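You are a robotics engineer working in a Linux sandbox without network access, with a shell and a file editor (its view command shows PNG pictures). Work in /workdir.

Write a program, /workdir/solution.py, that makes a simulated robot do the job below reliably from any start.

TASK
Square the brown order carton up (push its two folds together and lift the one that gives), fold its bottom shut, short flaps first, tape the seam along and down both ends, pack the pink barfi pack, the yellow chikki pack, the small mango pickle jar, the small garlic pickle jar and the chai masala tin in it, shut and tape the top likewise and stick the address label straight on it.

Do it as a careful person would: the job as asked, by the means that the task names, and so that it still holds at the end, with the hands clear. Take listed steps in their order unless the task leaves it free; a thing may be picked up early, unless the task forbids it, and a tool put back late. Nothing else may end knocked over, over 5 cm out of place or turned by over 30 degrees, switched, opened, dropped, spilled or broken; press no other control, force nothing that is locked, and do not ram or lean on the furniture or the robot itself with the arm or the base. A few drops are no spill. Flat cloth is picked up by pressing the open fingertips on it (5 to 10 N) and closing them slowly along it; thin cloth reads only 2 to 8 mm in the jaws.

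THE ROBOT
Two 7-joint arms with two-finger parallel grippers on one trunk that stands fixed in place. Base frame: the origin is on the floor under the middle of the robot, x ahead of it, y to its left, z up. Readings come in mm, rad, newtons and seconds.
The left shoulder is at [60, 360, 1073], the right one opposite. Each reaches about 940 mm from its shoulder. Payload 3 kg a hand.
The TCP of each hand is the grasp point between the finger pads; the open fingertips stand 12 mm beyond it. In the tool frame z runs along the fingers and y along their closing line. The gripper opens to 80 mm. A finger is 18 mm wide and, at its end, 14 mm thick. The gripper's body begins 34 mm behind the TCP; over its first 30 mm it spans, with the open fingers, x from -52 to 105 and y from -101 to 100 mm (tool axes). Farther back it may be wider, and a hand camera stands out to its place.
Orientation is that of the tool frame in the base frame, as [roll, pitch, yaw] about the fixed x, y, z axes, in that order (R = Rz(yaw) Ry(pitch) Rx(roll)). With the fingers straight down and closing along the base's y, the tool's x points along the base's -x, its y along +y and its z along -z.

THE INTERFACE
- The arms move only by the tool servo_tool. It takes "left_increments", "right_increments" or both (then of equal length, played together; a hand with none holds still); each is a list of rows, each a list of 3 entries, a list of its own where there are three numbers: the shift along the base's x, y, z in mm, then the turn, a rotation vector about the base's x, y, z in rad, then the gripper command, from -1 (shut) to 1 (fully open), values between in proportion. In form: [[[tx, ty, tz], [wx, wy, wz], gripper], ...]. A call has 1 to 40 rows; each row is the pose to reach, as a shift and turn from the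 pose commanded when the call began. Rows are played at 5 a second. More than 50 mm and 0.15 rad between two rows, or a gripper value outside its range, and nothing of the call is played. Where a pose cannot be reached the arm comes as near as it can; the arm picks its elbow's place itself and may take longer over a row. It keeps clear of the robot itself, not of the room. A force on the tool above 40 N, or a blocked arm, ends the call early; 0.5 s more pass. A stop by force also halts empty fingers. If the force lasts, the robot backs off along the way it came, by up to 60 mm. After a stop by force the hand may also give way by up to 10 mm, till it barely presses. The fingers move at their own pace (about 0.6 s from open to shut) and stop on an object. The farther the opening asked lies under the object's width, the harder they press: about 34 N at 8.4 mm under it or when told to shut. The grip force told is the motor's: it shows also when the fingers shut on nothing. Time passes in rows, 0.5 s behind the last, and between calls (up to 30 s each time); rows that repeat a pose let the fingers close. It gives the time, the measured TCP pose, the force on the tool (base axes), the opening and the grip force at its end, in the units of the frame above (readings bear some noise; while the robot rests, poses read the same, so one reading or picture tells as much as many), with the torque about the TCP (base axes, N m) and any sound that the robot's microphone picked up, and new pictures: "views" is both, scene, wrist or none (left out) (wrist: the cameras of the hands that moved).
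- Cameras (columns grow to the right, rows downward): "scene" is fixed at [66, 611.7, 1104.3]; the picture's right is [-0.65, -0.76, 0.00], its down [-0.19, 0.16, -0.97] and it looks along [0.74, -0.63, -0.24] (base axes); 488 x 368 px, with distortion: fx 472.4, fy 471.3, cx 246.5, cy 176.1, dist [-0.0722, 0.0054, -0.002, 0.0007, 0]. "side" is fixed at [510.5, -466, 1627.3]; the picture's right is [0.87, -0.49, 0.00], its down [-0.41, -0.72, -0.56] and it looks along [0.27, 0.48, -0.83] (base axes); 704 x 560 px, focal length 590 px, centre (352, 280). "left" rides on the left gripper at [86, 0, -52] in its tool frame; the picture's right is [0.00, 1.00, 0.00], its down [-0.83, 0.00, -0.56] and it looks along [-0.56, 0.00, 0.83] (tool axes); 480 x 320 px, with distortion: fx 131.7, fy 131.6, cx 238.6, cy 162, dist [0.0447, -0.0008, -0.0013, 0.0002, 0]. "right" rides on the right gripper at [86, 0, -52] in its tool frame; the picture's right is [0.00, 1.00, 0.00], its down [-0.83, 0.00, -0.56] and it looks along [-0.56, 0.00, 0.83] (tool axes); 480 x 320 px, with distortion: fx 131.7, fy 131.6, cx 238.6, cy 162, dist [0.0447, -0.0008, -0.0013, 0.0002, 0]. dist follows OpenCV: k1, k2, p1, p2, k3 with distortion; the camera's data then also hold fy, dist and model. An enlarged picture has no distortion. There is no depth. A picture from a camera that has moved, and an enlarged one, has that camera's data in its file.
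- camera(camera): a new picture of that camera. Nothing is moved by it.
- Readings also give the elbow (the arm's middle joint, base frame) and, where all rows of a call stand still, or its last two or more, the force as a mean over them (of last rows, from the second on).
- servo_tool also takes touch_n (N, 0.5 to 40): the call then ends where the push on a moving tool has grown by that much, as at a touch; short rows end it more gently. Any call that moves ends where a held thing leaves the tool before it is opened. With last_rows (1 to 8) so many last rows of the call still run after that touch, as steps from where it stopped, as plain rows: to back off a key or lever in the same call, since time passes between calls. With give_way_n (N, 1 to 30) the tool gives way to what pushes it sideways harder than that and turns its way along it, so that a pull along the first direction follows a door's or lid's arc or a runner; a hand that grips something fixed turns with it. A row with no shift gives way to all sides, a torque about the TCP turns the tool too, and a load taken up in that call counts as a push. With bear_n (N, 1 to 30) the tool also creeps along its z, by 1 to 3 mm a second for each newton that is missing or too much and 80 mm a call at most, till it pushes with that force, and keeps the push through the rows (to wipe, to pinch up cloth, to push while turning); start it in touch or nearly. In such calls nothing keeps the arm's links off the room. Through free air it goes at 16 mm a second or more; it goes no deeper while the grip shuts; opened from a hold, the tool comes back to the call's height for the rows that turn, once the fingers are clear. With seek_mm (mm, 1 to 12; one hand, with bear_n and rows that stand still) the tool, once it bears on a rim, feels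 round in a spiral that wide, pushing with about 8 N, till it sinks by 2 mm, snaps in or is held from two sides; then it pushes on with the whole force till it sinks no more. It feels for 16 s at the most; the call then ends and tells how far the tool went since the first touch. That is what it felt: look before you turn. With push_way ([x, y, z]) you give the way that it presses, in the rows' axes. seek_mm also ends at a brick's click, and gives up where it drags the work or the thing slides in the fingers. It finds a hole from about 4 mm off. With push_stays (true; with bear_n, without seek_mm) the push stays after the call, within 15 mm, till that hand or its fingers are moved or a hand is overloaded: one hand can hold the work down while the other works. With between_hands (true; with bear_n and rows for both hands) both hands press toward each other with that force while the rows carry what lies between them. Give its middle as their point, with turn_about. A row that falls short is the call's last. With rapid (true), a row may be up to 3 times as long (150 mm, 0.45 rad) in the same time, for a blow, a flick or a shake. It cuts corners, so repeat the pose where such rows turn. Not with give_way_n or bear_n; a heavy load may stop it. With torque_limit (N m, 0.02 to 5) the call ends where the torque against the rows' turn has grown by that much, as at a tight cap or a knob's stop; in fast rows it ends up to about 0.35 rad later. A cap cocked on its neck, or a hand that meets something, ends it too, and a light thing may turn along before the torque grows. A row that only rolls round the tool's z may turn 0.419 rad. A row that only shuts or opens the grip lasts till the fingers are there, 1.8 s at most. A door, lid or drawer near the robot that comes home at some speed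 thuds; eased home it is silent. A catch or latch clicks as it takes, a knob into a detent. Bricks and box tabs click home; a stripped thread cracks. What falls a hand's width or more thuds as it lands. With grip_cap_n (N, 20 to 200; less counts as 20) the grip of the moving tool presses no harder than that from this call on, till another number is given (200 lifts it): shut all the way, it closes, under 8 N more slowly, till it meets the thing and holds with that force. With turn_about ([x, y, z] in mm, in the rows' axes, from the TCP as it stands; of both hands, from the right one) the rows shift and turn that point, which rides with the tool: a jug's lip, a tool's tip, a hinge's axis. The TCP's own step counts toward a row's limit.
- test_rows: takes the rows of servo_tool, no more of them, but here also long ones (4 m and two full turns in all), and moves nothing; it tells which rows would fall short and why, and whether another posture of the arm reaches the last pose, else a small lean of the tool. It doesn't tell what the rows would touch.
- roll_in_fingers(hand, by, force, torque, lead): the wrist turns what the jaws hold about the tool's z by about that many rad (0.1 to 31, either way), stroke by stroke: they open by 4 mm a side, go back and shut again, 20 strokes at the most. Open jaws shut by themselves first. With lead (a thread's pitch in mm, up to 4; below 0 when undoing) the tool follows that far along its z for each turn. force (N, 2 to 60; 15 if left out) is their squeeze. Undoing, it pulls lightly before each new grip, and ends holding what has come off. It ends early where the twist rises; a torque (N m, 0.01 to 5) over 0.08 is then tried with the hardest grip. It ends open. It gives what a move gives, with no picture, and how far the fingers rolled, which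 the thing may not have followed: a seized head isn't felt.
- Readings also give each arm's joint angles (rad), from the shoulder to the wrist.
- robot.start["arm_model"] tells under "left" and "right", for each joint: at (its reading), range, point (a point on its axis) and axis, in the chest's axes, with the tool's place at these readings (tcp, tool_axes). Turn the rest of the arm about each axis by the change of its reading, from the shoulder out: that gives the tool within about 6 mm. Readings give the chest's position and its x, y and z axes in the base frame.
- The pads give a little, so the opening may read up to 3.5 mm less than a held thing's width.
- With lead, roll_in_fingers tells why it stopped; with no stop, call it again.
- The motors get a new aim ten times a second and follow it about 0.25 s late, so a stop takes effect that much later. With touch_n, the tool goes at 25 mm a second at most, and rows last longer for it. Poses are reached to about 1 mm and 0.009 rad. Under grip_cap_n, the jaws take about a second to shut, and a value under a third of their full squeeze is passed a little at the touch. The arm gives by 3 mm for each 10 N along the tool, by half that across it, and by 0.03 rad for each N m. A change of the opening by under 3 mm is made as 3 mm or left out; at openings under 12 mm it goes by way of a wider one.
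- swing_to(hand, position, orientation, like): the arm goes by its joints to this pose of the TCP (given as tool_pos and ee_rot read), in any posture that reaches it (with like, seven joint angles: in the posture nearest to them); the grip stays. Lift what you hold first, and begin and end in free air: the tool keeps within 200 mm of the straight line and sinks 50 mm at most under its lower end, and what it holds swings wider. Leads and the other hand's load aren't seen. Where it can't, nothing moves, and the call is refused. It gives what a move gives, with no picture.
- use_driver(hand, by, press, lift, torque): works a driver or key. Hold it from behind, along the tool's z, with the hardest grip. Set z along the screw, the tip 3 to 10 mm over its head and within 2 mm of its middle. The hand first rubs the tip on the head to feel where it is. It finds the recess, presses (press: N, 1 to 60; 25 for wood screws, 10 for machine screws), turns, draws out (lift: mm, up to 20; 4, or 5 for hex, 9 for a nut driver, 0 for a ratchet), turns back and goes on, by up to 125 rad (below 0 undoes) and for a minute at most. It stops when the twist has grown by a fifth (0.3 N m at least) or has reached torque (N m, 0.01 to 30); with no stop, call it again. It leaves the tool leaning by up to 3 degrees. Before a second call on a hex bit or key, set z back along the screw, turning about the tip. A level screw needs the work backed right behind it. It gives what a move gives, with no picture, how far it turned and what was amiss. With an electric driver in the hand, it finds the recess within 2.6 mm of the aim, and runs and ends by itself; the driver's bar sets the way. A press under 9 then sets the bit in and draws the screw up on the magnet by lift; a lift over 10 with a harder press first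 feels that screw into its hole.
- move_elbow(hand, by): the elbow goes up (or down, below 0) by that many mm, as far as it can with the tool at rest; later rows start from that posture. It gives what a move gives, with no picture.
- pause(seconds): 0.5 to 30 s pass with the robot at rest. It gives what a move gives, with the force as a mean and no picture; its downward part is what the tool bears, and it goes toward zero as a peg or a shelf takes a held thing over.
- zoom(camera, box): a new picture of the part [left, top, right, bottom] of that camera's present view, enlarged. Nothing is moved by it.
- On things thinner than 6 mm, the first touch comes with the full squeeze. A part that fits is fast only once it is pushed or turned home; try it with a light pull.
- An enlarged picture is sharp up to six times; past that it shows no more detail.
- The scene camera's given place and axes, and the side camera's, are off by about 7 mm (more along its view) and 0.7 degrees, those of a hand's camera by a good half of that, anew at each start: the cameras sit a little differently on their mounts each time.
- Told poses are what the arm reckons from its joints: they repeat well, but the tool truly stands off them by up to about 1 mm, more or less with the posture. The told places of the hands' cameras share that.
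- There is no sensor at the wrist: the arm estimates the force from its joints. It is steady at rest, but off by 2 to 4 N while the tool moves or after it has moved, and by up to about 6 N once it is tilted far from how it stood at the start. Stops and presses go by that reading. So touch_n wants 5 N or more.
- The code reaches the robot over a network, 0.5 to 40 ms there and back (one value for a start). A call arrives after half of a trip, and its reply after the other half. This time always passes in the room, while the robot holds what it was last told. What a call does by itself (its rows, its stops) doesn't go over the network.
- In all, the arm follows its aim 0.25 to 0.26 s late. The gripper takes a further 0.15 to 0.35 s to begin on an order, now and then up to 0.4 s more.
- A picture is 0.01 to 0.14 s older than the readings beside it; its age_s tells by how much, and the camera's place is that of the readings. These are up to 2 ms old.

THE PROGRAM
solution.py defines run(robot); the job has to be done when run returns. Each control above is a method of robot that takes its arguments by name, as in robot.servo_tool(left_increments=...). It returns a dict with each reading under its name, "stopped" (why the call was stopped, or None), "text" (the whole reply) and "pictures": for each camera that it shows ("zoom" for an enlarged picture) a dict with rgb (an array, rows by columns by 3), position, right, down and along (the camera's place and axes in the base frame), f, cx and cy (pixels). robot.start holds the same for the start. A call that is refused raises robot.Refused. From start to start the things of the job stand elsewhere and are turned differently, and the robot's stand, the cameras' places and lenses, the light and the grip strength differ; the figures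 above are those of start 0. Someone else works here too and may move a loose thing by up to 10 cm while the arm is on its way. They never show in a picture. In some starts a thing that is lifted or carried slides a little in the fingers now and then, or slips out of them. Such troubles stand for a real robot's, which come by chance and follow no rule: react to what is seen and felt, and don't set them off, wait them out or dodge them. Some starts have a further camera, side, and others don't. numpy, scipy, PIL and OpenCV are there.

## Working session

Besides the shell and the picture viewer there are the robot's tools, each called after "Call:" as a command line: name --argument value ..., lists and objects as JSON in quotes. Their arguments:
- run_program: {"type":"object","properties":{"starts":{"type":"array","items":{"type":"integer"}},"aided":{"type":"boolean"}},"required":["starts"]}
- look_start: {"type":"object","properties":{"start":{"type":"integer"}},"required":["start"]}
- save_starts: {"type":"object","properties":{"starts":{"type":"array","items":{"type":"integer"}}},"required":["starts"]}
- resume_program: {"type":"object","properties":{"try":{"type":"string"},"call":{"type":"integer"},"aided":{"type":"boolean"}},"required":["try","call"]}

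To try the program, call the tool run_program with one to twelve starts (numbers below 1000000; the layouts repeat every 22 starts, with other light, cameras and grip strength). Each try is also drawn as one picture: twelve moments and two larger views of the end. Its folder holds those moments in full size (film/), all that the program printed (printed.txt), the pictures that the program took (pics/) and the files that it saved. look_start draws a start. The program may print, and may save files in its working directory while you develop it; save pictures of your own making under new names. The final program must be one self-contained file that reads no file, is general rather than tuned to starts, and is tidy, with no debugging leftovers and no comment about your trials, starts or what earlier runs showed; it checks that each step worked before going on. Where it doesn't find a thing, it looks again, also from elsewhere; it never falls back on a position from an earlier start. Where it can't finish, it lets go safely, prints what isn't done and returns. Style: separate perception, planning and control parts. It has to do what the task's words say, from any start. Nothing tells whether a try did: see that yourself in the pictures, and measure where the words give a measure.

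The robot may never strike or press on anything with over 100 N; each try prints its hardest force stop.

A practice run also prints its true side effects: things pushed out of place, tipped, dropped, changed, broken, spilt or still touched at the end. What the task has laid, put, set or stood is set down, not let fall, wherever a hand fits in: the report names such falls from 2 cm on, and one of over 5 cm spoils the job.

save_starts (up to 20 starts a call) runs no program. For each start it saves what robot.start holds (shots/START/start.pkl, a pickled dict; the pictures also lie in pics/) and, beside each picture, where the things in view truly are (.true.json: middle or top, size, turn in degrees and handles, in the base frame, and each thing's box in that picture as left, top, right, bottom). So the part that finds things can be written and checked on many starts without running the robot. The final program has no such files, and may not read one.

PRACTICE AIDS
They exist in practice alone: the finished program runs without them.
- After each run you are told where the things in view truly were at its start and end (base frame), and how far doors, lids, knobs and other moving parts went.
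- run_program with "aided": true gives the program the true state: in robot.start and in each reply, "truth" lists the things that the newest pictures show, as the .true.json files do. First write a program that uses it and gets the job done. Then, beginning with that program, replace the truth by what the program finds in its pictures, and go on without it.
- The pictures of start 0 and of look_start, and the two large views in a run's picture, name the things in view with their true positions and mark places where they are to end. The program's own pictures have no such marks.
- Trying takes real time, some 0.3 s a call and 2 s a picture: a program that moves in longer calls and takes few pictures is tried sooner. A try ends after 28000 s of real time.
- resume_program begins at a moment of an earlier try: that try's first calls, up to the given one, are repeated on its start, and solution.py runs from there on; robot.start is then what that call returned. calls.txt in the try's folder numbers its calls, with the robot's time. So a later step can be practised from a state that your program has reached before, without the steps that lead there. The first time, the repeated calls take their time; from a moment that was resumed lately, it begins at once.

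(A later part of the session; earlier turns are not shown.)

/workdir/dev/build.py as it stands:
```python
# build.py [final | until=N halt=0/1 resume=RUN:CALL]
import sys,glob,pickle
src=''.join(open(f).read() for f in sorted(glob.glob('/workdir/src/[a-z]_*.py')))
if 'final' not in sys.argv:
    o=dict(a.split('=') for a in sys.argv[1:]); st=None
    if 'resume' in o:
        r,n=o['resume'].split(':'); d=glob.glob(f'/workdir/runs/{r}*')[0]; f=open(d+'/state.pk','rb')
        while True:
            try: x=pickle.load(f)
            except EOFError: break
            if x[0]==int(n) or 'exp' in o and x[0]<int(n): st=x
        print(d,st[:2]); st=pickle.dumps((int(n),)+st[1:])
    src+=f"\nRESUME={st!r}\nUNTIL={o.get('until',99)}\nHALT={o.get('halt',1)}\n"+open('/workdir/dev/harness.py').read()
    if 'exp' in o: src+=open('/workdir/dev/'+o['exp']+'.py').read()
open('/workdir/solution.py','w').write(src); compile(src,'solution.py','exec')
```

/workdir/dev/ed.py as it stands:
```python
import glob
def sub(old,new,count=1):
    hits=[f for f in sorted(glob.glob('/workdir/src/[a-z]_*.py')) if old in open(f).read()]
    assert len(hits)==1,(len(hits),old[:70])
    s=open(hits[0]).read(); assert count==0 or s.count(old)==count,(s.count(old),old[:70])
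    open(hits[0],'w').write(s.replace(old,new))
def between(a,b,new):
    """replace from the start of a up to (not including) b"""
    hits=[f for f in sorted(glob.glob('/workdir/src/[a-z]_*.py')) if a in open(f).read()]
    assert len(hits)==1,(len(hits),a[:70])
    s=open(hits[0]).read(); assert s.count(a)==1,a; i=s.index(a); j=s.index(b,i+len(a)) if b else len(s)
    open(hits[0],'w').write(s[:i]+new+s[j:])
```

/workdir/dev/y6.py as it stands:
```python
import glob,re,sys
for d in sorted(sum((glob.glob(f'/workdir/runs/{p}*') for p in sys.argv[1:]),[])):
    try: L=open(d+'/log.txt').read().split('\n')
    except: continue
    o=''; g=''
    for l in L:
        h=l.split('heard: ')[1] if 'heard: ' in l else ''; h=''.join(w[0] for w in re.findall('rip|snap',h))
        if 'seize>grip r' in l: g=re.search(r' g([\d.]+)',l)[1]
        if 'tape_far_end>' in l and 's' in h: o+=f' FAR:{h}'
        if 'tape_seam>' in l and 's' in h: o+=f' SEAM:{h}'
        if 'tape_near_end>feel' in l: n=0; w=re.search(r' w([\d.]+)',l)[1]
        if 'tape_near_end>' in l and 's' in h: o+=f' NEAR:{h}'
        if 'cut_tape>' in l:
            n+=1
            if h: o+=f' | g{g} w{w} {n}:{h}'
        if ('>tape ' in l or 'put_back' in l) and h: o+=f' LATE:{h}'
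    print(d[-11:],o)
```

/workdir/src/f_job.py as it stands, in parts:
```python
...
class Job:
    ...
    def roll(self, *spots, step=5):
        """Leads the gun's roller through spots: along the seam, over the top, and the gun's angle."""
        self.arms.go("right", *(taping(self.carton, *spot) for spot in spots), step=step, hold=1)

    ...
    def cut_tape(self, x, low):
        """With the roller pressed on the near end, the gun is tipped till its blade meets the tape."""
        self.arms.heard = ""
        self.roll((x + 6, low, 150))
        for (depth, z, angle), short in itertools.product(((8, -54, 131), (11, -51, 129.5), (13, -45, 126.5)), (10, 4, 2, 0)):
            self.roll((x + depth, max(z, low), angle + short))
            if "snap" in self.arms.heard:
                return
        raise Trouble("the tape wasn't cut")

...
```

```bash
cd /workdir/dev; grep "tape_\|cut_tape\|lay>" ../runs/115_start40/log.txt | cut -d' ' -f3- | cut -c1-170 | head -26 | tail -12; python3 y6.py 115
```

```text
lay>roll r[ 882.6 -149.2  982.9] F[-0.5 -0.9 -3.2] w22.1 M[0.04, 0.04, -0.45] 
tape_far_end>roll r[ 876.8 -147.4  952.1] F[ 0.2 -1.  -2.7] w22.1 M[-0.09, 0.07, -0.4] 
tape_far_end>roll r[ 871.7 -145.4  944.7] F[ 5.  -1.8 -1. ] w23.7 M[-0.43, -0.47, -0.32] 
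lay>roll r[ 872.9 -145.1  976.3] F[ 2.3 -1.7 -2.9] w23.7 M[-0.18, -0.15, -0.28] heard: rip
tape_far_end>roll r[ 812.1 -117.4 1031.8] F[ 0.8  0.5 -2. ] w22.1 M[-0.02, 0.16, -0.5] 
tape_seam>feel r[ 811.9 -117.9 1029. ] F[-1.2  0.7 -2. ] w22.1 M[-0.08, 0.24, -0.58] 
tape_seam>feel r[ 812.2 -116.9 1025.7] F[-0.6 -0.7  2.5] w22.1 M[0.0, 0.4, -0.46] heard: rip
tape_seam>feel r[ 811.9 -116.7 1025.5] F[ 0.  -0.8  4.9] w22.1 M[-0.01, 0.46, -0.43] 
tape_seam>feel r[ 812.4 -116.8 1025.2] F[ 0.6 -1.1  8.4] w22.1 M[-0.05, 0.6, -0.38] 
lay>roll r[ 739.1  -83.6 1024.7] F[-0.6  0.6  9.4] w22.1 M[-0.1, 0.64, -0.6] heard: rip, rip
tape_seam>release_seam l[671.5 164.7 938.7] F[-0.7  1.4 -1.6] w80.0 
lay>roll r[ 575.7   -9.8 1022.2] F[ 0.1 -2.4  9.7] w22.3 M[-0.52, -0.42, -0.41] heard: rip, rip, rip
115_start40  | g21.2 w22.1 1:srsr LATE:s
```

```bash
cd /workdir/dev; python3 - <<'E'
from ed import *
sub('''        self.arms.heard = ""
        self.roll((x + 6, low, 150))
''','''        self.roll((x + 2, low, 168), (x + 6, low, 150))
''')
sub('''            if "snap" in self.arms.heard:
                return
''','''            if self.arms.heard.endswith("snap"):
                return
''')
E
grep -h "heard" ../runs/111*/log.txt | sed 's/.*heard: //' | sed 's/rip, //g; s/snap, //g' | sort | uniq -c
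python3 build.py halt=0
```

```text
    127 rip
     16 snap
      1 thud stopped in row 13 (right hand): the held thing left the tool; the commanded pose is now the measured one
```

Call:
run_program --starts '[40,56,57,58,59,60,61,62]'

```text
start 40: the program ran to its end; ended at 894 s after 403 calls; force stops 0; side effects: none; picture: runs/116_start40/film.png
truly, at the start (base frame, mm): brown order carton middle [721.0, 49.0, 742.0], turned -96.0 degrees; pink barfi pack middle [762.0, 328.0, 758.0], turned -18.0 degrees; brown order carton inside top [676.0, 54.0, 828.0], turned -96.0 degrees; yellow chikki pack middle [885.0, 264.0, 755.0], turned 29.0 degrees; small mango pickle jar middle [636.0, 245.0, 761.0], turned -109.0 degrees; small garlic pickle jar middle [616.0, 360.0, 761.0], turned -112.0 degrees; chai masala tin middle [735.0, 230.0, 761.0], turned -99.0 degrees; address label middle [895.0, -228.0, 815.0], turned -109.0 degrees; brown order carton back bottom flap middle [611.0, -110.0, 752.0], turned to 0.0 degrees (shut 90.0, open 0.0); brown order carton right bottom flap middle [611.0, -146.0, 745.0], turned to -0.0 degrees (shut 90.0, open 0.0); brown order carton back wall middle [704.0, -120.0, 752.0], turned to 178.0 degrees (shut 90.0, open 0.0); brown order carton right wall middle [701.0, -155.0, 745.0], turned to 2.0 degrees (shut 90.0, open 0.0); brown order carton front bottom flap middle [627.0, 59.0, 742.0], turned to 0.0 degrees (shut 90.0, open 0.0); brown order carton left bottom flap middle [635.0, 93.0, 749.0], turned to 0.0 degrees (shut 90.0, open 0.0); brown order carton back top flap middle [797.0, -129.0, 752.0], turned to 0.0 degrees (shut 90.0, open 0.0); brown order carton right top flap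 middle [790.0, -163.0, 745.0], turned to -0.0 degrees (shut 90.0, open 0.0)
truly, at the end (base frame, mm): brown order carton middle [624.0, -141.0, 792.0], turned 156.0 degrees; pink barfi pack middle [754.0, -72.0, 765.0], turned -114.0 degrees; brown order carton inside top [660.0, -62.0, 748.0], turned 156.0 degrees; yellow chikki pack middle [952.0, 330.0, 755.0], turned 28.0 degrees; small mango pickle jar middle [588.0, 4.0, 769.0], turned 138.0 degrees; small garlic pickle jar middle [616.0, 360.0, 761.0], turned -112.0 degrees; chai masala tin middle [565.0, -50.0, 768.0], turned -33.0 degrees; address label middle [895.0, -228.0, 815.0], turned -109.0 degrees; brown order carton front top flap middle [624.0, -141.0, 886.0], turned to 0.0 degrees (shut 90.0, open 0.0); brown order carton right top flap middle [548.0, -11.0, 882.0], turned to -1.2 degrees (shut 90.0, open 0.0); brown order carton back top flap middle [695.0, 17.0, 886.0], turned to 0.7 degrees (shut 90.0, open 0.0); brown order carton left top flap middle [772.0, -112.0, 882.0], turned to -1.4 degrees (shut 90.0, open 0.0); brown order carton right wall middle [549.0, -11.0, 792.0], turned to 89.7 degrees (shut 90.0, open 0.0); brown order carton back wall middle [695.0, 18.0, 792.0], turned to 90.3 degrees (shut 90.0, open 0.0)
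truly, parts that move: brown order carton back bottom flap turns from 90 (shut) to 0 (open) degrees: 0 at the start, -0.1 to 90.3 on the way, 90 at the end; brown order carton right bottom flap turns from 90 (shut) to 0 (open) degrees: -0 at the start, -0 to 115.6 on the way, 89.7 at the end; brown order carton back wall turns from 90 (shut) to 0 (open) degrees: 178 at the start, 47.4 to 178 on the way, 90.3 at the end; brown order carton right wall turns from 90 (shut) to 0 (open) degrees: 2 at the start, 2 to 132.6 on the way, 89.7 at the end; brown order carton front bottom flap turns from 90 (shut) to 0 (open) degrees: 0 at the start, -0.2 to 90.3 on the way, 90 at the end; brown order carton left bottom flap turns from 90 (shut) to 0 (open) degrees: 0 at the start, 0 to 116.2 on the way, 89.7 at the end; brown order carton back top flap turns from 90 (shut) to 0 (open) degrees: 0 at the start, -1.1 to 6.4 on the way, 0.7 at the end; brown order carton right top flap turns from 90 (shut) to 0 (open) degrees: -0 at the start, -1.2 to 0.6 on the way, -1.2 at the end
Trouble in trying to pack the goods: the chikki pack has been moved
Trouble in trying to pack the goods: there is no room for the hands
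Trouble in trying to pack the goods: there is no room for the hands
Trouble in trying to pack the goods: there is no room for the hands
Trouble in trying to pack the goods: there is no room for the hands
Trouble in trying to pack the goods: there is no room for the hands
Trouble in trying to pack the goods: there is no room for the hands
Not done: pack the goods; fold the top's short flaps; fold the top's long flaps; tape the top; put the tape gun back; stick the label on; smooth the label; bring the hands clear

start 56: the program ran to its end; ended at 1295 s after 585 calls; force stops 0; side effects: none; picture: runs/116_start56/film.png
truly, at the start (base frame, mm): brown order carton middle [695.0, 50.0, 742.0], turned -94.0 degrees; pink barfi pack middle [850.0, 358.0, 758.0], turned 2.0 degrees; brown order carton inside top [651.0, 53.0, 828.0], turned -94.0 degrees; yellow chikki pack middle [847.0, 236.0, 755.0], turned 12.0 degrees; small mango pickle jar middle [649.0, 247.0, 761.0], turned -85.0 degrees; small garlic pickle jar middle [734.0, 386.0, 761.0], turned -63.0 degrees; chai masala tin middle [735.0, 271.0, 761.0], turned -87.0 degrees; address label middle [854.0, -319.0, 815.0], turned -87.0 degrees; brown order carton back bottom flap middle [590.0, -113.0, 752.0], turned to 0.0 degrees (shut 90.0, open 0.0); brown order carton back wall middle [683.0, -120.0, 752.0], turned to 178.0 degrees (shut 90.0, open 0.0); brown order carton right bottom flap middle [591.0, -148.0, 745.0], turned to -0.0 degrees (shut 90.0, open 0.0); brown order carton right wall middle [681.0, -155.0, 745.0], turned to 2.0 degrees (shut 90.0, open 0.0); brown order carton back top flap middle [777.0, -126.0, 752.0], turned to 0.0 degrees (shut 90.0,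 open 0.0); brown order carton right top flap middle [770.0, -161.0, 745.0], turned to -0.0 degrees (shut 90.0, open 0.0); brown order carton front bottom flap middle [602.0, 57.0, 742.0], turned to 0.0 degrees (shut 90.0, open 0.0); brown order carton left bottom flap middle [608.0, 91.0, 749.0], turned to 0.0 degrees (shut 90.0, open 0.0)
truly, at the end (base frame, mm): brown order carton middle [635.0, -130.0, 792.0], turned 158.0 degrees; pink barfi pack middle [762.0, -55.0, 765.0], turned -113.0 degrees; brown order carton inside top [668.0, -49.0, 748.0], turned 158.0 degrees; yellow chikki pack middle [679.0, -22.0, 758.0], turned -112.0 degrees; small mango pickle jar middle [651.0, -94.0, 765.0], turned 163.0 degrees; small garlic pickle jar middle [595.0, 14.0, 769.0], turned -176.0 degrees; chai masala tin middle [573.0, -42.0, 768.0], turned -18.0 degrees; address label middle [651.0, -89.0, 845.0], turned -112.0 degrees; brown order carton front top flap middle [651.0, -90.0, 843.0], turned to 90.2 degrees (shut 90.0, open 0.0); brown order carton right top flap middle [594.0, -20.0, 839.0], turned to 89.9 degrees (shut 90.0, open 0.0); brown order carton right wall middle [554.0, -4.0, 792.0], turned to 89.8 degrees (shut 90.0, open 0.0); brown order carton back top flap middle [684.0, -8.0, 843.0], turned to 90.1 degrees (shut 90.0, open 0.0); red tape gun middle [767.0, -462.0, 769.0], turned -2.0 degrees; brown order carton back wall middle [700.0, 32.0, 792.0], turned to 90.2 degrees (shut 90.0, open 0.0); brown order carton left top flap middle [741.0, -78.0, 839.0], turned to 89.9 degrees (shut 90.0, open 0.0)
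truly, parts that move: brown order carton back bottom flap turns from 90 (shut) to 0 (open) degrees: 0 at the start, 0 to 90.3 on the way, 90 at the end; brown order carton back wall turns from 90 (shut) to 0 (open) degrees: 178 at the start, 47.1 to 178 on the way, 90.2 at the end; brown order carton right bottom flap turns from 90 (shut) to 0 (open) degrees: -0 at the start, -0 to 116.2 on the way, 89.7 at the end; brown order carton right wall turns from 90 (shut) to 0 (open) degrees: 2 at the start, 2 to 132.9 on the way, 89.8 at the end; brown order carton back top flap turns from 90 (shut) to 0 (open) degrees: 0 at the start, -0.2 to 90.3 on the way, 90.1 at the end; brown order carton right top flap turns from 90 (shut) to 0 (open) degrees: -0 at the start, -0.4 to 114.8 on the way, 89.9 at the end; brown order carton front bottom flap turns from 90 (shut) to 0 (open) degrees: 0 at the start, -0.1 to 90.3 on the way, 90 at the end; brown order carton left bottom flap turns from 90 (shut) to 0 (open) degrees: 0 at the start, 0 to 116.5 on the way, 89.7 at the end

start 57: the program ran to its end; ended at 1250 s after 555 calls; force stops 0; side effects: none; picture: runs/116_start57/film.png
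truly, at the start (base frame, mm): brown order carton middle [710.0, 24.0, 742.0], turned -96.0 degrees; pink barfi pack middle [753.0, 374.0, 758.0], turned 1.0 degrees; brown order carton inside top [666.0, 28.0, 828.0], turned -96.0 degrees; yellow chikki pack middle [834.0, 284.0, 755.0], turned 3.0 degrees; small mango pickle jar middle [595.0, 234.0, 761.0], turned -70.0 degrees; small garlic pickle jar middle [627.0, 330.0, 761.0], turned -93.0 degrees; chai masala tin middle [681.0, 231.0, 761.0], turned -75.0 degrees; address label middle [884.0, -297.0, 815.0], turned -65.0 degrees; brown order carton back bottom flap middle [600.0, -136.0, 752.0], turned to 0.0 degrees (shut 90.0, open 0.0); brown order carton right bottom flap middle [601.0, -171.0, 745.0], turned to -0.0 degrees (shut 90.0, open 0.0); brown order carton back wall middle [693.0, -145.0, 752.0], turned to 178.0 degrees (shut 90.0, open 0.0); brown order carton right wall middle [690.0, -180.0, 745.0], turned to 2.0 degrees (shut 90.0, open 0.0); brown order carton right top flap middle [780.0, -189.0, 745.0], turned to -0.0 degrees (shut 90.0, open 0.0); brown order carton back top flap middle [787.0, -154.0, 752.0], turned to 0.0 degrees (shut 90.0, open 0.0); brown order carton left bottom flap middle [624.0, 68.0, 749.0], turned to 0.0 degrees (shut 90.0, open 0.0); brown order carton front bottom flap middle [617.0, 33.0, 742.0], turned to 0.0 degrees (shut 90.0, open 0.0)
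truly, at the end (base frame, mm): brown order carton middle [644.0, -135.0, 792.0], turned 160.0 degrees; pink barfi pack middle [767.0, -57.0, 765.0], turned -109.0 degrees; yellow chikki pack middle [687.0, -28.0, 758.0], turned -110.0 degrees; small mango pickle jar middle [660.0, -101.0, 765.0], turned -179.0 degrees; small garlic pickle jar middle [596.0, 4.0, 769.0], turned 151.0 degrees; chai masala tin middle [579.0, -48.0, 768.0], turned -4.0 degrees; address label middle [657.0, -91.0, 845.0], turned -109.0 degrees; brown order carton front top flap middle [658.0, -94.0, 843.0], turned to 90.1 degrees (shut 90.0, open 0.0); brown order carton right top flap middle [598.0, -26.0, 839.0], turned to 89.9 degrees (shut 90.0, open 0.0); brown order carton back top flap middle [687.0, -11.0, 843.0], turned to 90.1 degrees (shut 90.0, open 0.0); red tape gun middle [769.0, -481.0, 769.0], turned 9.0 degrees; brown order carton right wall middle [558.0, -12.0, 792.0], turned to 89.8 degrees (shut 90.0, open 0.0); brown order carton back wall middle [701.0, 29.0, 792.0], turned to 90.2 degrees (shut 90.0, open 0.0); brown order carton left top flap middle [746.0, -79.0, 839.0], turned to 89.9 degrees (shut 90.0, open 0.0)
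truly, parts that move: brown order carton back bottom flap turns from 90 (shut) to 0 (open) degrees: 0 at the start, -0.6 to 90.3 on the way, 90 at the end; brown order carton right bottom flap turns from 90 (shut) to 0 (open) degrees: -0 at the start, -0 to 115.7 on the way, 89.7 at the end; brown order carton back wall turns from 90 (shut) to 0 (open) degrees: 178 at the start, 47.5 to 178 on the way, 90.2 at the end; brown order carton right wall turns from 90 (shut) to 0 (open) degrees: 2 at the start, 2 to 132.5 on the way, 89.8 at the end; brown order carton right top flap turns from 90 (shut) to 0 (open) degrees: -0 at the start, -0 to 113.9 on the way, 89.9 at the end; brown order carton back top flap turns from 90 (shut) to 0 (open) degrees: 0 at the start, 0 to 90.3 on the way, 90.1 at the end; brown order carton left bottom flap turns from 90 (shut) to 0 (open) degrees: 0 at the start, 0 to 115.8 on the way, 89.7 at the end; brown order carton front bottom flap turns from 90 (shut) to 0 (open) degrees: 0 at the start, -0.3 to 90.3 on the way, 90 at the end

start 58: the program ran to its end; ended at 1282 s after 580 calls; force stops 0; side effects: none; picture: runs/116_start58/film.png
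truly, at the start (base frame, mm): brown order carton middle [670.0, 40.0, 742.0], turned -95.0 degrees; pink barfi pack middle [765.0, 390.0, 758.0], turned 9.0 degrees; brown order carton inside top [626.0, 43.0, 828.0], turned -95.0 degrees; yellow chikki pack middle [862.0, 247.0, 755.0], turned -30.0 degrees; small mango pickle jar middle [655.0, 231.0, 761.0], turned -119.0 degrees; small garlic pickle jar middle [607.0, 332.0, 761.0], turned -91.0 degrees; chai masala tin middle [747.0, 222.0, 761.0], turned -95.0 degrees; address label middle [884.0, -292.0, 815.0], turned -72.0 degrees; brown order carton back bottom flap middle [563.0, -122.0, 752.0], turned to 0.0 degrees (shut 90.0, open 0.0); brown order carton back wall middle [656.0, -130.0, 752.0], turned to 178.0 degrees (shut 90.0, open 0.0); brown order carton back top flap middle [750.0, -138.0, 752.0], turned to 0.0 degrees (shut 90.0, open 0.0); brown order carton front bottom flap middle [577.0, 47.0, 742.0], turned to 0.0 degrees (shut 90.0, open 0.0); brown order carton left bottom flap middle [584.0, 82.0, 749.0], turned to 0.0 degrees (shut 90.0, open 0.0); brown order carton left wall middle [673.0, 75.0, 749.0], turned to 2.0 degrees (shut 90.0, open 0.0)
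truly, at the end (base frame, mm): brown order carton middle [622.0, -132.0, 792.0], turned 155.0 degrees; pink barfi pack middle [755.0, -64.0, 765.0], turned -115.0 degrees; brown order carton inside top [659.0, -53.0, 748.0], turned 155.0 degrees; yellow chikki pack middle [672.0, -27.0, 758.0], turned -115.0 degrees; small mango pickle jar middle [587.0, 13.0, 769.0], turned 120.0 degrees; small garlic pickle jar middle [638.0, -95.0, 765.0], turned 154.0 degrees; chai masala tin middle [563.0, -42.0, 768.0], turned -35.0 degrees; address label middle [643.0, -93.0, 845.0], turned -115.0 degrees; brown order carton front top flap middle [640.0, -92.0, 843.0], turned to 90.1 degrees (shut 90.0, open 0.0); brown order carton right top flap middle [587.0, -19.0, 839.0], turned to 89.9 degrees (shut 90.0, open 0.0); brown order carton right wall middle [548.0, -1.0, 792.0], turned to 89.7 degrees (shut 90.0, open 0.0); brown order carton back top flap middle [676.0, -13.0, 843.0], turned to 90.1 degrees (shut 90.0, open 0.0); red tape gun middle [777.0, -483.0, 769.0], turned -6.0 degrees; brown order carton left top flap middle [730.0, -86.0, 839.0], turned to 89.9 degrees (shut 90.0, open 0.0); brown order carton back wall middle [695.0, 26.0, 792.0], turned to 90.3 degrees (shut 90.0, open 0.0)
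truly, parts that move: brown order carton back bottom flap turns from 90 (shut) to 0 (open) degrees: 0 at the start, 0 to 90.3 on the way, 90 at the end; brown order carton back wall turns from 90 (shut) to 0 (open) degrees: 178 at the start, 47.5 to 178 on the way, 90.3 at the end; brown order carton back top flap turns from 90 (shut) to 0 (open) degrees: 0 at the start, -0.2 to 90.3 on the way, 90.1 at the end; brown order carton front bottom flap turns from 90 (shut) to 0 (open) degrees: 0 at the start, 0 to 90.3 on the way, 90 at the end; brown order carton left bottom flap turns from 90 (shut) to 0 (open) degrees: 0 at the start, 0 to 116.1 on the way, 89.7 at the end; brown order carton left wall turns from 90 (shut) to 0 (open) degrees: 2 at the start, 2 to 132.5 on the way, 89.7 at the end; brown order carton front top flap turns from 90 (shut) to 0 (open) degrees: 0 at the start, -0.1 to 90.3 on the way, 90.1 at the end; brown order carton left top flap turns from 90 (shut) to 0 (open) degrees: 0 at the start, -1.5 to 115 on the way, 89.9 at the end

start 59: the program ran to its end; ended at 1356 s after 627 calls; force stops 0; side effects: none; picture: runs/116_start59/film.png
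truly, at the start (base frame, mm): brown order carton middle [676.0, 76.0, 742.0], turned -83.0 degrees; pink barfi pack middle [895.0, 333.0, 758.0], turned 31.0 degrees; brown order carton inside top [632.0, 70.0, 828.0], turned -83.0 degrees; yellow chikki pack middle [888.0, 210.0, 755.0], turned -22.0 degrees; small mango pickle jar middle [697.0, 245.0, 761.0], turned -86.0 degrees; small garlic pickle jar middle [769.0, 398.0, 761.0], turned -120.0 degrees; chai masala tin middle [787.0, 261.0, 761.0], turned -90.0 degrees; address label middle [958.0, -291.0, 815.0], turned -88.0 degrees; brown order carton back bottom flap middle [605.0, -105.0, 752.0], turned to 0.0 degrees (shut 90.0, open 0.0); brown order carton right bottom flap middle [613.0, -139.0, 745.0], turned to -0.0 degrees (shut 90.0, open 0.0); brown order carton back wall middle [698.0, -93.0, 752.0], turned to 178.0 degrees (shut 90.0, open 0.0); brown order carton right wall middle [702.0, -128.0, 745.0], turned to 2.0 degrees (shut 90.0, open 0.0); brown order carton back top flap middle [791.0, -81.0, 752.0], turned to 0.0 degrees (shut 90.0, open 0.0); brown order carton right top flap middle [792.0, -116.0, 745.0], turned to -0.0 degrees (shut 90.0, open 0.0); brown order carton front bottom flap middle [583.0, 64.0, 742.0], turned to 0.0 degrees (shut 90.0, open 0.0); brown order carton left bottom flap middle [582.0, 99.0, 749.0], turned to 0.0 degrees (shut 90.0, open 0.0)
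truly, at the end (base frame, mm): brown order carton middle [631.0, -134.0, 792.0], turned 155.0 degrees; pink barfi pack middle [761.0, -66.0, 765.0], turned -115.0 degrees; brown order carton inside top [667.0, -55.0, 748.0], turned 155.0 degrees; yellow chikki pack middle [679.0, -29.0, 758.0], turned -115.0 degrees; small mango pickle jar middle [647.0, -99.0, 765.0], turned 159.0 degrees; small garlic pickle jar middle [596.0, 9.0, 769.0], turned 128.0 degrees; chai masala tin middle [573.0, -43.0, 768.0], turned -22.0 degrees; address label middle [652.0, -95.0, 845.0], turned -115.0 degrees; brown order carton front top flap middle [649.0, -95.0, 843.0], turned to 90.2 degrees (shut 90.0, open 0.0); brown order carton right top flap middle [596.0, -22.0, 839.0], turned to 89.9 degrees (shut 90.0, open 0.0); brown order carton right wall middle [556.0, -4.0, 792.0], turned to 89.5 degrees (shut 90.0, open 0.0); brown order carton back top flap middle [685.0, -15.0, 843.0], turned to 90.1 degrees (shut 90.0, open 0.0); brown order carton left top flap middle [738.0, -88.0, 839.0], turned to 89.9 degrees (shut 90.0, open 0.0); brown order carton back wall middle [703.0, 24.0, 792.0], turned to 90.5 degrees (shut 90.0, open 0.0)
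truly, parts that move: brown order carton back bottom flap turns from 90 (shut) to 0 (open) degrees: 0 at the start, 0 to 90.3 on the way, 90 at the end; brown order carton right bottom flap turns from 90 (shut) to 0 (open) degrees: -0 at the start, -0 to 116.2 on the way, 89.7 at the end; brown order carton back wall turns from 90 (shut) to 0 (open) degrees: 178 at the start, 47 to 178 on the way, 90.5 at the end; brown order carton right wall turns from 90 (shut) to 0 (open) degrees: 2 at the start, 2 to 133 on the way, 89.5 at the end; brown order carton back top flap turns from 90 (shut) to 0 (open) degrees: 0 at the start, -0.1 to 90.3 on the way, 90.1 at the end; brown order carton right top flap turns from 90 (shut) to 0 (open) degrees: -0 at the start, -0.9 to 115.5 on the way, 89.9 at the end; brown order carton front bottom flap turns from 90 (shut) to 0 (open) degrees: 0 at the start, -0.1 to 90.3 on the way, 90 at the end; brown order carton left bottom flap turns from 90 (shut) to 0 (open) degrees: 0 at the start, 0 to 117.4 on the way, 89.7 at the end
Trouble in trying to pack the goods: the chikki pack has been moved

start 60: the program ran to its end; ended at 1336 s after 598 calls; force stops 0; side effects: none; picture: runs/116_start60/film.png
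truly, at the start (base frame, mm): brown order carton middle [673.0, 57.0, 742.0], turned -73.0 degrees; pink barfi pack middle [772.0, 389.0, 758.0], turned 25.0 degrees; brown order carton inside top [630.0, 44.0, 828.0], turned -73.0 degrees; yellow chikki pack middle [855.0, 193.0, 755.0], turned -18.0 degrees; small mango pickle jar middle [607.0, 256.0, 761.0], turned -101.0 degrees; small garlic pickle jar middle [658.0, 376.0, 761.0], turned -59.0 degrees; chai masala tin middle [702.0, 258.0, 761.0], turned -53.0 degrees; address label middle [763.0, -310.0, 815.0], turned -87.0 degrees; brown order carton front bottom flap middle [583.0, 29.0, 742.0], turned to 0.0 degrees (shut 90.0, open 0.0); brown order carton left bottom flap middle [576.0, 64.0, 749.0], turned to 0.0 degrees (shut 90.0, open 0.0); brown order carton left wall middle [662.0, 90.0, 749.0], turned to 2.0 degrees (shut 90.0, open 0.0); brown order carton back bottom flap middle [633.0, -133.0, 752.0], turned to 0.0 degrees (shut 90.0, open 0.0); brown order carton left top flap middle [748.0, 117.0, 749.0], turned to 0.0 degrees (shut 90.0, open 0.0); brown order carton right bottom flap middle [647.0, -166.0, 745.0], turned to -0.0 degrees (shut 90.0, open 0.0); brown order carton front top flap middle [763.0, 84.0, 742.0], turned to 0.0 degrees (shut 90.0, open 0.0); brown order carton back wall middle [723.0, -106.0, 752.0], turned to 178.0 degrees (shut 90.0, open 0.0)
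truly, at the end (base frame, mm): brown order carton middle [638.0, -129.0, 792.0], turned 159.0 degrees; pink barfi pack middle [764.0, -55.0, 765.0], turned -111.0 degrees; brown order carton inside top [669.0, -48.0, 748.0], turned 159.0 degrees; yellow chikki pack middle [678.0, -22.0, 758.0], turned -111.0 degrees; small mango pickle jar middle [649.0, -95.0, 765.0], turned 148.0 degrees; small garlic pickle jar middle [592.0, 12.0, 769.0], turned -174.0 degrees; chai masala tin middle [573.0, -45.0, 768.0], turned 20.0 degrees; address label middle [653.0, -87.0, 845.0], turned -110.0 degrees; brown order carton front top flap middle [653.0, -89.0, 843.0], turned to 90.1 degrees (shut 90.0, open 0.0); brown order carton right top flap middle [595.0, -20.0, 839.0], turned to 89.9 degrees (shut 90.0, open 0.0); label feeder middle [789.0, -309.0, 777.0], turned -87.0 degrees; brown order carton back top flap middle [683.0, -7.0, 843.0], turned to 90.1 degrees (shut 90.0, open 0.0); brown order carton right wall middle [554.0, -5.0, 792.0], turned to 89.7 degrees (shut 90.0, open 0.0); brown order carton back wall middle [699.0, 34.0, 792.0], turned to 90.3 degrees (shut 90.0, open 0.0); brown order carton left top flap middle [742.0, -76.0, 839.0], turned to 89.9 degrees (shut 90.0, open 0.0)
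truly, parts that move: brown order carton front bottom flap turns from 90 (shut) to 0 (open) degrees: 0 at the start, -0.1 to 90.3 on the way, 90 at the end; brown order carton left bottom flap turns from 90 (shut) to 0 (open) degrees: 0 at the start, 0 to 116.8 on the way, 89.7 at the end; brown order carton left wall turns from 90 (shut) to 0 (open) degrees: 2 at the start, 2 to 132.8 on the way, 89.7 at the end; brown order carton back bottom flap turns from 90 (shut) to 0 (open) degrees: 0 at the start, 0 to 90.3 on the way, 90 at the end; brown order carton left top flap turns from 90 (shut) to 0 (open) degrees: 0 at the start, -1.6 to 115.8 on the way, 89.9 at the end; brown order carton right bottom flap turns from 90 (shut) to 0 (open) degrees: -0 at the start, -0 to 115.9 on the way, 89.7 at the end; brown order carton front top flap turns from 90 (shut) to 0 (open) degrees: 0 at the start, 0 to 90.3 on the way, 90.1 at the end; brown order carton back wall turns from 90 (shut) to 0 (open) degrees: 178 at the start, 47.2 to 178 on the way, 90.3 at the end
Trouble in trying to square the carton up: there is no room for the hands

start 61: the program ran to its end; ended at 1054 s after 547 calls; force stops 0; side effects: none; picture: runs/116_start61/film.png
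truly, at the start (base frame, mm): brown order carton middle [668.0, 33.0, 742.0], turned -89.0 degrees; pink barfi pack middle [786.0, 374.0, 758.0], turned 15.0 degrees; brown order carton inside top [623.0, 33.0, 828.0], turned -89.0 degrees; yellow chikki pack middle [866.0, 164.0, 755.0], turned 2.0 degrees; small mango pickle jar middle [664.0, 232.0, 761.0], turned -110.0 degrees; small garlic pickle jar middle [678.0, 326.0, 761.0], turned -112.0 degrees; chai masala tin middle [766.0, 249.0, 761.0], turned -77.0 degrees; address label middle [881.0, -273.0, 815.0], turned -108.0 degrees; brown order carton back bottom flap middle [577.0, -138.0, 752.0], turned to 0.0 degrees (shut 90.0, open 0.0); brown order carton right bottom flap middle [582.0, -173.0, 745.0], turned to -0.0 degrees (shut 90.0, open 0.0); brown order carton back wall middle [671.0, -136.0, 752.0], turned to 178.0 degrees (shut 90.0, open 0.0); brown order carton right wall middle [671.0, -172.0, 745.0], turned to 2.0 degrees (shut 90.0, open 0.0); brown order carton back top flap middle [765.0, -135.0, 752.0], turned to 0.0 degrees (shut 90.0, open 0.0); brown order carton right top flap middle [761.0, -170.0, 745.0], turned to -0.0 degrees (shut 90.0, open 0.0); brown order carton front bottom flap middle [574.0, 32.0, 742.0], turned to 0.0 degrees (shut 90.0, open 0.0); brown order carton left bottom flap middle [577.0, 67.0, 749.0], turned to 0.0 degrees (shut 90.0, open 0.0)
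truly, at the end (base frame, mm): brown order carton middle [640.0, -145.0, 876.0], turned -20.0 degrees; pink barfi pack middle [786.0, 374.0, 758.0], turned 15.0 degrees; brown order carton inside top [669.0, -63.0, 921.0], turned -20.0 degrees; yellow chikki pack middle [866.0, 164.0, 755.0], turned 2.0 degrees; small mango pickle jar middle [664.0, 232.0, 761.0], turned -110.0 degrees; small garlic pickle jar middle [678.0, 326.0, 761.0], turned -112.0 degrees; chai masala tin middle [766.0, 249.0, 761.0], turned -77.0 degrees; address label middle [881.0, -273.0, 815.0], turned -108.0 degrees; brown order carton front bottom flap middle [655.0, -104.0, 927.0], turned to 90.2 degrees (shut 90.0, open 0.0); brown order carton left bottom flap middle [595.0, -37.0, 923.0], turned to 90.0 degrees (shut 90.0, open 0.0); brown order carton left wall middle [555.0, -22.0, 876.0], turned to 89.7 degrees (shut 90.0, open 0.0); brown order carton back wall middle [699.0, 19.0, 876.0], turned to 90.3 degrees (shut 90.0, open 0.0); brown order carton back bottom flap middle [685.0, -22.0, 927.0], turned to 90.3 degrees (shut 90.0, open 0.0); brown order carton front top flap middle [640.0, -144.0, 783.0], turned to 0.4 degrees (shut 90.0, open 0.0); brown order carton right bottom flap middle [744.0, -89.0, 923.0], turned to 90.0 degrees (shut 90.0, open 0.0); red tape gun middle [757.0, -559.0, 786.0], turned 23.0 degrees
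truly, parts that move: brown order carton back bottom flap turns from 90 (shut) to 0 (open) degrees: 0 at the start, -0.6 to 90.3 on the way, 90.3 at the end; brown order carton right bottom flap turns from 90 (shut) to 0 (open) degrees: -0 at the start, -0 to 116.1 on the way, 90 at the end; brown order carton back wall turns from 90 (shut) to 0 (open) degrees: 178 at the start, 47.4 to 178 on the way, 90.3 at the end; brown order carton right wall turns from 90 (shut) to 0 (open) degrees: 2 at the start, 2 to 132.6 on the way, 89.7 at the end; brown order carton back top flap turns from 90 (shut) to 0 (open) degrees: 0 at the start, 0 to 5.5 on the way, 1.6 at the end; brown order carton right top flap turns from 90 (shut) to 0 (open) degrees: -0 at the start, -0 to 0.1 on the way, 0.1 at the end; brown order carton front bottom flap turns from 90 (shut) to 0 (open) degrees: 0 at the start, -1.6 to 90.3 on the way, 90.2 at the end; brown order carton left bottom flap turns from 90 (shut) to 0 (open) degrees: 0 at the start, 0 to 115 on the way, 90 at the end
Trouble in trying to tape the bottom: stopped in row 16 (right hand): the held thing left the tool; the commanded pose is now the measured one
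Trouble in trying to put the tape gun back: the tape gun isn't to be seen
Trouble in trying to put the tape gun back: the tape gun isn't to be seen
Trouble in trying to put the tape gun back: the tape gun isn't to be seen
Trouble in trying to put the tape gun back: the tape gun isn't to be seen
Trouble in trying to put the tape gun back: the tape gun isn't to be seen
Trouble in trying to put the tape gun back: the tape gun isn't to be seen
Trouble in trying to put the tape gun back: the tape gun isn't to be seen
Not done: put the tape gun back; tip it on its end; stand it upright; pack the goods; fold the top's short flaps; fold the top's long flaps; tape the top; stick the label on; smooth the label; bring the hands clear

start 62: the program ran to its end; ended at 1300 s after 591 calls; force stops 0; side effects: none; picture: runs/116_start62/film.png
truly, at the start (base frame, mm): brown order carton middle [721.0, 49.0, 742.0], turned -96.0 degrees; pink barfi pack middle [762.0, 328.0, 758.0], turned -18.0 degrees; brown order carton inside top [676.0, 54.0, 828.0], turned -96.0 degrees; yellow chikki pack middle [885.0, 264.0, 755.0], turned 29.0 degrees; small mango pickle jar middle [636.0, 245.0, 761.0], turned -109.0 degrees; small garlic pickle jar middle [616.0, 360.0, 761.0], turned -112.0 degrees; chai masala tin middle [735.0, 230.0, 761.0], turned -99.0 degrees; address label middle [895.0, -228.0, 815.0], turned -109.0 degrees; brown order carton back bottom flap middle [611.0, -110.0, 752.0], turned to 0.0 degrees (shut 90.0, open 0.0); brown order carton back wall middle [704.0, -120.0, 752.0], turned to 178.0 degrees (shut 90.0, open 0.0); brown order carton front bottom flap middle [627.0, 59.0, 742.0], turned to 0.0 degrees (shut 90.0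, open 0.0); brown order carton left bottom flap middle [635.0, 93.0, 749.0], turned to 0.0 degrees (shut 90.0, open 0.0); brown order carton back top flap middle [797.0, -129.0, 752.0], turned to 0.0 degrees (shut 90.0, open 0.0); brown order carton left wall middle [724.0, 84.0, 749.0], turned to 2.0 degrees (shut 90.0, open 0.0); brown order carton front top flap middle [814.0, 40.0, 742.0], turned to 0.0 degrees (shut 90.0, open 0.0)
truly, at the end (base frame, mm): brown order carton middle [645.0, -107.0, 792.0], turned 166.0 degrees; pink barfi pack middle [760.0, -19.0, 765.0], turned -105.0 degrees; brown order carton inside top [667.0, -23.0, 748.0], turned 166.0 degrees; yellow chikki pack middle [674.0, 3.0, 758.0], turned -105.0 degrees; small mango pickle jar middle [584.0, 27.0, 769.0], turned 147.0 degrees; small garlic pickle jar middle [655.0, -70.0, 765.0], turned 143.0 degrees; chai masala tin middle [571.0, -27.0, 768.0], turned -23.0 degrees; address label middle [659.0, -65.0, 845.0], turned -105.0 degrees; brown order carton right top flap middle [590.0, -3.0, 839.0], turned to 89.9 degrees (shut 90.0, open 0.0); brown order carton back top flap middle [677.0, 20.0, 843.0], turned to 90.1 degrees (shut 90.0, open 0.0); brown order carton back wall middle [688.0, 62.0, 792.0], turned to 90.3 degrees (shut 90.0, open 0.0); brown order carton right wall middle [548.0, 8.0, 792.0], turned to 89.7 degrees (shut 90.0, open 0.0); brown order carton front top flap middle [656.0, -65.0, 843.0], turned to 90.2 degrees (shut 90.0, open 0.0)
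truly, parts that move: brown order carton back bottom flap turns from 90 (shut) to 0 (open) degrees: 0 at the start, 0 to 90.3 on the way, 90 at the end; brown order carton back wall turns from 90 (shut) to 0 (open) degrees: 178 at the start, 47.4 to 178 on the way, 90.3 at the end; brown order carton front bottom flap turns from 90 (shut) to 0 (open) degrees: 0 at the start, 0 to 90.3 on the way, 90 at the end; brown order carton left bottom flap turns from 90 (shut) to 0 (open) degrees: 0 at the start, 0 to 115.6 on the way, 89.7 at the end; brown order carton back top flap turns from 90 (shut) to 0 (open) degrees: 0 at the start, -1.2 to 90.3 on the way, 90.1 at the end; brown order carton left wall turns from 90 (shut) to 0 (open) degrees: 2 at the start, 2 to 132.6 on the way, 89.7 at the end; brown order carton front top flap turns from 90 (shut) to 0 (open) degrees: 0 at the start, 0 to 90.3 on the way, 90.2 at the end; brown order carton left top flap turns from 90 (shut) to 0 (open) degrees: 0 at the start, -1.6 to 114.8 on the way, 89.9 at the end
```

```bash
cd /workdir/dev; grep -n "held thing left" -B6 -A32 ../runs/116_start61/log.txt | cut -c1-190 | head -52; ls ../runs/116_start61/pics | tail -3; sed -n 305,455p ../src/d_plan.py
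```

```text
166-#165 t428 cut_tape>roll r[ 463.9   15.9 1023.9] F[-3.6  4.3 -7.4] w22.3 M[0.86, 0.78, -0.1] heard: snap
167-#166 t431 tape_near_end>roll r[ 390.6   41.7 1017.8] F[-0.2  3.1 -7.8] w22.3 M[0.72, 0.27, 0.05] 
168-#167 t434 tape>release_seam l[ 786.1  178.5 1024.1] F[-1.3 -0.1  1.7] w80.0 
169-#168 t436 release_seam>lift l[ 786.1  178.6 1024.3] F[-1.4 -0.1  1.6] w80.0 
170-#169 t439 g>tape r[ 494.5    3.8 1180.3] F[ 1.4  2.8 -6.8] w22.3 M[0.46, 0.34, 0.12] 
171-#170 t443 tape>put_back r[ 649.1 -400.5 1100.5] F[-0.7 -0.8 -6.1] w22.0 M[-0.21, 0.46, 0.05] 
172:#171 t446 put_back>set_down r[ 730.  -535.1  853.9] F[-0.9 -0.3 -2.4] w0.0 heard: thud stopped in row 16 (right hand): the held thing left the tool; the commanded pose is now the measure
173:!! stopped in row 16 (right hand): the held thing left the tool; the commanded pose is now the measured one
174-#172 t448 let_go>wait l[ 786.   178.4 1024.3] F[-0.8  0.   0.7] w80.0 r[ 729.9 -535.2  856.1] F[-1.5  0.2 -0.7] w0.0 
175-#173 t449 let_go>grip l[ 786.1  178.4 1024.3] F[-0.7  0.1  0.7] w80.0 g0.1 
176-#174 t450 _run_code>let_go l[ 788.4  184.3 1037.9] F[-1.4  0.2  0.6] w80.0 
177-#175 t452 let_go>grip r[ 729.9 -535.1  856.1] F[-1.7  0.3 -0.9] w9.9 g0.1 
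178-#176 t453 _run_code>let_go r[ 729.9 -534.8  870.8] F[-1.   0.8 -0.8] w9.9 
179-#177 t454 let_go>lift l[ 778.1  183.9 1060. ] F[-2.2 -0.2  0.3] w80.0 
180-#178 t457 rest>travel l[ 519.9  300.4 1079.9] F[-0.2 -0.8  1. ] w80.0 
181-#179 t461 let_go>lift r[ 730.2 -535.3 1059.9] F[-1.1  0.4 -1. ] w9.9 
182-#180 t464 rest>travel r[ 519.2 -379.7 1079.6] F[-1.5 -0.4 -1.6] w9.9 
183-#181 t466 look_afresh>travel l[ 635.5   67.  1111.4] F[-2.4  1.1  2.3] w80.0 r[ 686.8 -189.9 1111.3] F[-0.3  0.7 -2.5] w9.9 
184-  find_carton  -> (669.8,-62.5,-20.1) skew89.9 [90.  88.3 90.  87.2] |  | pics [182, 183] 0.5s
185-  find_carton  -> (669.8,-62.5,-20.1) skew89.9 [91.8 88.8 85.8 87.2] |  | pics [182, 183] 0.5s
186-  find_carton_among  -> (669.8,-62.5,-20.1) skew89.9 [90.  88.3 90.  87.2] |  | pics [182, 183] 0.9s
187-== 6 tape the bottom #183 t466
188-#184 t469 look>travel l[ 638.6   65.3 1115.2] F[0.  1.2 2.3] w80.0 r[ 689.9 -191.5 1115.4] F[-0.1  0.7 -2.6] w9.9 
189-  find_carton  -> (669.3,-62.5,-20.1) skew89.9 [90.  87.2 90.  86.9] |  | pics [185, 186] 0.5s
190-== 7 put the tape gun back #186 t469
191-#187 t474 views_of>travel r[ 753.9 -501.8  982.4] F[-2.3  0.1 -1.4] w9.9 
192-#189 t475 travel>lift r[ 754.  -501.8  989.7] F[-1.3  0.  -1.1] w9.9 
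193-#190 t478 views_of>travel r[ 779.3 -501.6  971.9] F[-0.5  0.9 -1.5] w9.9 
194-  find_thing tape gun -> None |  | pics [188, 191] 0.1s
195-#192 t479 travel>lift r[ 779.2 -501.4  990. ] F[-0.7  0.  -1.8] w9.9 
196-#193 t482 views_of>travel r[ 750.8 -501.9 1020.3] F[ 0.6  0.7 -0.1] w9.9 
197-#195 t485 views_of>travel r[ 778.3 -504.5 1011.9] F[-1.3  1.1 -2.6] w9.9 
198-  find_thing tape gun -> None |  | pics [194, 196] 0.1s
199-#197 t488 views_of>travel r[ 748.7 -501.9 1060.2] F[ 0.2  0.9 -1.1] w9.9 
200-#199 t492 views_of>travel r[ 777.5 -506.2 1052.5] F[ 0.   0.3 -1.4] w9.9 
201-  find_thing tape gun -> None |  | pics [198, 200] 0.2s
202-#201 t495 views_of>travel r[ 746.4 -501.3 1101.7] F[ 0.2  0.1 -0.4] w9.9 
203-#203 t498 views_of>travel r[ 767.3 -508.2 1095.4] F[ 1.   0.7 -0.3] w9.9 
204-  find_thing tape gun -> None |  | pics [202, 204] 0.4s
205-#205 t502 views_of>travel r[ 745.1 -501.3 1143.2] F[-0.2  0.7 -0.9] w9.9 
590_right.png
592_right.json
592_right.png
    """The left hand about one of the goods at a place: turned about the vertical, then pitched away from the robot."""
    return place.pose((offset, 0, grip_height(thing)), rot(Y, -pitch) @ rot(Z, turn) @ DOWN, thing.size[1] + 22)


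def plan_grasp(thing, others, pitches):
    """How to take one of the goods, with the first of the pitches that does: place, turn, pitch and offset."""
    if thing.is_round:
        options = [(replace(thing.place, yaw=yaw), turn, pitch, 0) for pitch in pitches
                   for yaw in (0, -30, 30, -60, 60, -90, -115) for turn in ((0,) if pitch else (-180, 0))]
    else:
        place = replace(thing.place, yaw=wrap(thing.place.yaw + 35, 180) - 35)
        options = [(place, turn, pitch, offset) for pitch in pitches
                   for offset in ((0, -15) if pitch and thing.size[0] > 80 else (0,)) for turn in (-180, 0)]

    def room_for(option):
        pose = grasping(thing, *option)
        return min(room([{"left": pose}, {"left": pose.raised(60)}], others), hand_points(pose)[:, 2].min() - TABLE)

    return choose(options, room_for, 8)


def plan_stopover(thing, others, yaw, poses_at):
    """A free place on the table for one of the goods, with room for the poses that the left hand is to take there."""
    def room_at(place):
        outline_points = place.world(border(max(thing.size[[0, 2]]) / 2, thing.size[1] / 2, 0, 6))
        return min(room([{"left": pose} for pose in poses_at(place)], others), clearance(outline_points, others))

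    own = [thing.place] if abs(wrap(thing.place.yaw - yaw)) < 10 else []
    return choose(own + places(np.arange(620, 801, 20), np.arange(180, 461, 20), (yaw,), replace(thing.place, x=760)), room_at, 14)


def tumbling(thing, place):
    """The left hand's way that takes one of the goods by an upper edge, and sets it down turned by a quarter."""
    length, width, height = thing.size
    back, down = (side / 2 if np.isclose(side, width) else min(side / 3, 22) for side in (length, height))
    first, last, high = back - length / 2, height / 2 - down, max(length, height) + 15
    spots = ((first, height - down, 57), (first, high, 57), (last, high, -33), (last, length - back + 20, -33),
             (last, length - back, -33))
    return [place.pose((x, 0, z), rot(Y, -pitch) @ rot(Z, -180) @ DOWN, width + 22) for x, z, pitch in spots]


def plan_pull(thing, others):
    """The shut fingertips on one of the goods that is hemmed in, and where they draw it."""
    def way(heading):
        place = replace(thing.place, yaw=heading)
        return [place.pose((x, 0, thing.size[2]), rot(Y, -36) @ DOWN, 0, TIPS) for x in (0, -70)]

    def room_for(heading):
        start, end = way(heading)
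        moved = np.vstack(thing.parts()) + end.point - start.point
        return min(room([{"left": start}, {"left": end}], others), clearance(moved, others) - 30)

    return way(choose((-110, -80, -140, -50, -20, 10, 40), room_for, 8))


@dataclass
class Slot:
    """Where one of the goods is set down in the carton; one set down off the middle is pushed to that end."""
    x: float
    side: int                       # 1 left of the seam, -1 right of it
    lean: float = 0

    @property
    def y(self):
        return self.side * (LANE + 52 * (1 - cosd(self.lean)) + 44 * sind(self.lean))

    def pose(self, carton, x, z, width=None, roll=0, inward=0):
        axes = rot(Y, roll) @ rot(X, self.side * self.lean) @ (CAMERA_RIGHT if self.side > 0 else CAMERA_LEFT)
        return carton.place.pose((x, self.y - self.side * inward, z), axes, width)

    def height(self, thing):
        """Of the hand when the thing stands; the short flaps don't cover the middle of the floor."""
        return grip_height(thing) + (2 * BOARD if self.x else BOARD + 1)

    def takes(self, carton, thing):
        """Whether a thing that lies in the carton can be gripped as in this slot."""
        x, y, _ = carton.place.local(thing.place.world(0 * Z))
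        askew = abs(wrap(thing.place.yaw - carton.place.yaw - 90, 180))
        return abs(x) < 28 and abs(y - self.y) < 14 and askew < 15 and not thing.is_tipped

    def way_in(self, carton):
        """Down between the flaps, swerving so that neither side of the hand lands on an edge."""
        swerves = ((250, -6), (155, -6), (135, 4), (100, 0)) if self.lean else ((250, 8), (138, 8), (120, 0))
        return [self.pose(carton, 0, z, inward=inward) for z, inward in swerves]


def plan_packing(goods):
    """The goods in order, each with its slot: two jars at the near end, the barfi at the far one, the rest between."""
    jars = sorted((thing for thing in goods if thing.is_round), key=lambda thing: -thing.place.x)
    packs = sorted((thing for thing in goods if not thing.is_round), key=lambda thing: -thing.size[0])
    return list(zip(jars[:2] + packs + jars[2:],
                    (Slot(-17, -1), Slot(-17, 1), Slot(17, 1), Slot(0, 1), Slot(0, -1, 20))))


def gun_grasp(place, along=SNUG, pitch=0, width=52):
    """The right hand about the handle of the gun at a place, with the fingers pitched toward its roller."""
    return place.pose((along, 0, 27), rot(Y, -pitch) @ DOWN, width)


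def plan_gun_rest(gun, near, others):
    """A place for the gun, the given one if that does, from which it can be taken from straight above."""
    def room_at(place):
        spare = room([{"right": gun_grasp(place, along)} for along in (8, SNUG + 5)], others)
        return spare if place is near else min(spare - 10, clearance(np.vstack(replace(gun, place=place).parts()), others) - 15)

    return choose([near] + places(np.arange(680, 801, 15), np.arange(-530, -399, 15), (0, 12), near), room_at, 2)


def plan_gun_shift(gun, target, others):
    """The hand's way with the gun to a target: just over the table, or over the label feeder if that is in between."""
    grasp = choose(((8, 0), (-10, 12), (-30, 25), (-60, 30)),
                   lambda grasp: room([{"right": gun_grasp(place, *grasp)} for place in (gun.place, target)], others))
    way = [gun.place.toward(target, share) for share in np.linspace(0, 1, 7)]
    spare = min(clearance(np.vstack(replace(gun, place=place).parts()), others) for place in way[1:-1])
    start, end = gun_grasp(gun.place, *grasp), gun_grasp(target, *grasp)
    return [start, *(gun_grasp(place, *grasp, 0).raised(10 if spare > 10 else 95) for place in way), end.raised(10).opened(0), end]


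def somersault(place):
    """The way of a hand that has the overturned gun by its butt.

    The gun is swung till it hangs past the vertical; its roller then stands while it is lowered to lie at the place.
    """
    def at(angle, pitch):
        point = vec(202 + 290 * cosd(angle), 0, 290 * sind(angle) + 28 * abs(cosd(angle)))
        return place.pose(point, rot(Y, -pitch) @ rot(Z, 180) @ DOWN)

    return [at(110, 30).raised(45), at(90, 60).raised(30),
            *(at(angle, np.interp(angle, (90, 120, 180), (60, 90, 40))) for angle in range(90, 181, 10))]


def label_held(place, point, pitch, width=None):
    """The right hand with its fingers one above the other and their tips at a point."""
    return place.pose(point, frame(vec(cosd(pitch), 0, -sind(pitch)), -Y), width, TIPS)


def label_grasp(label, bend=PEEL, width=0, depth=13):
    """The lower finger so deep under the label's free end, which it has bent up by that angle."""
    end = vec(-19 - 38 * cosd(bend), 0, 76 + 38 * sind(bend))
    return label_held(label.place, end + rot(Y, PEEL) @ vec(depth, 0, width / 2), PEEL, width)


def plan_labelling(carton, label, things):
    """A place for the shut carton that leaves the way to the label free."""
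    way = [label_grasp(label, -10, 28, depth) for depth in (13, -10, -30)]

    def room_at(place):
        return min(clearance(np.vstack([hand_points(pose) for pose in way]), [as_thing(carton, place)]),
                   clearance(footprint(carton, place), things))

    return choose([carton.place] + places((650, 670), np.arange(-60, 101, 20), (-12, 0), carton.place), room_at, 15)
```

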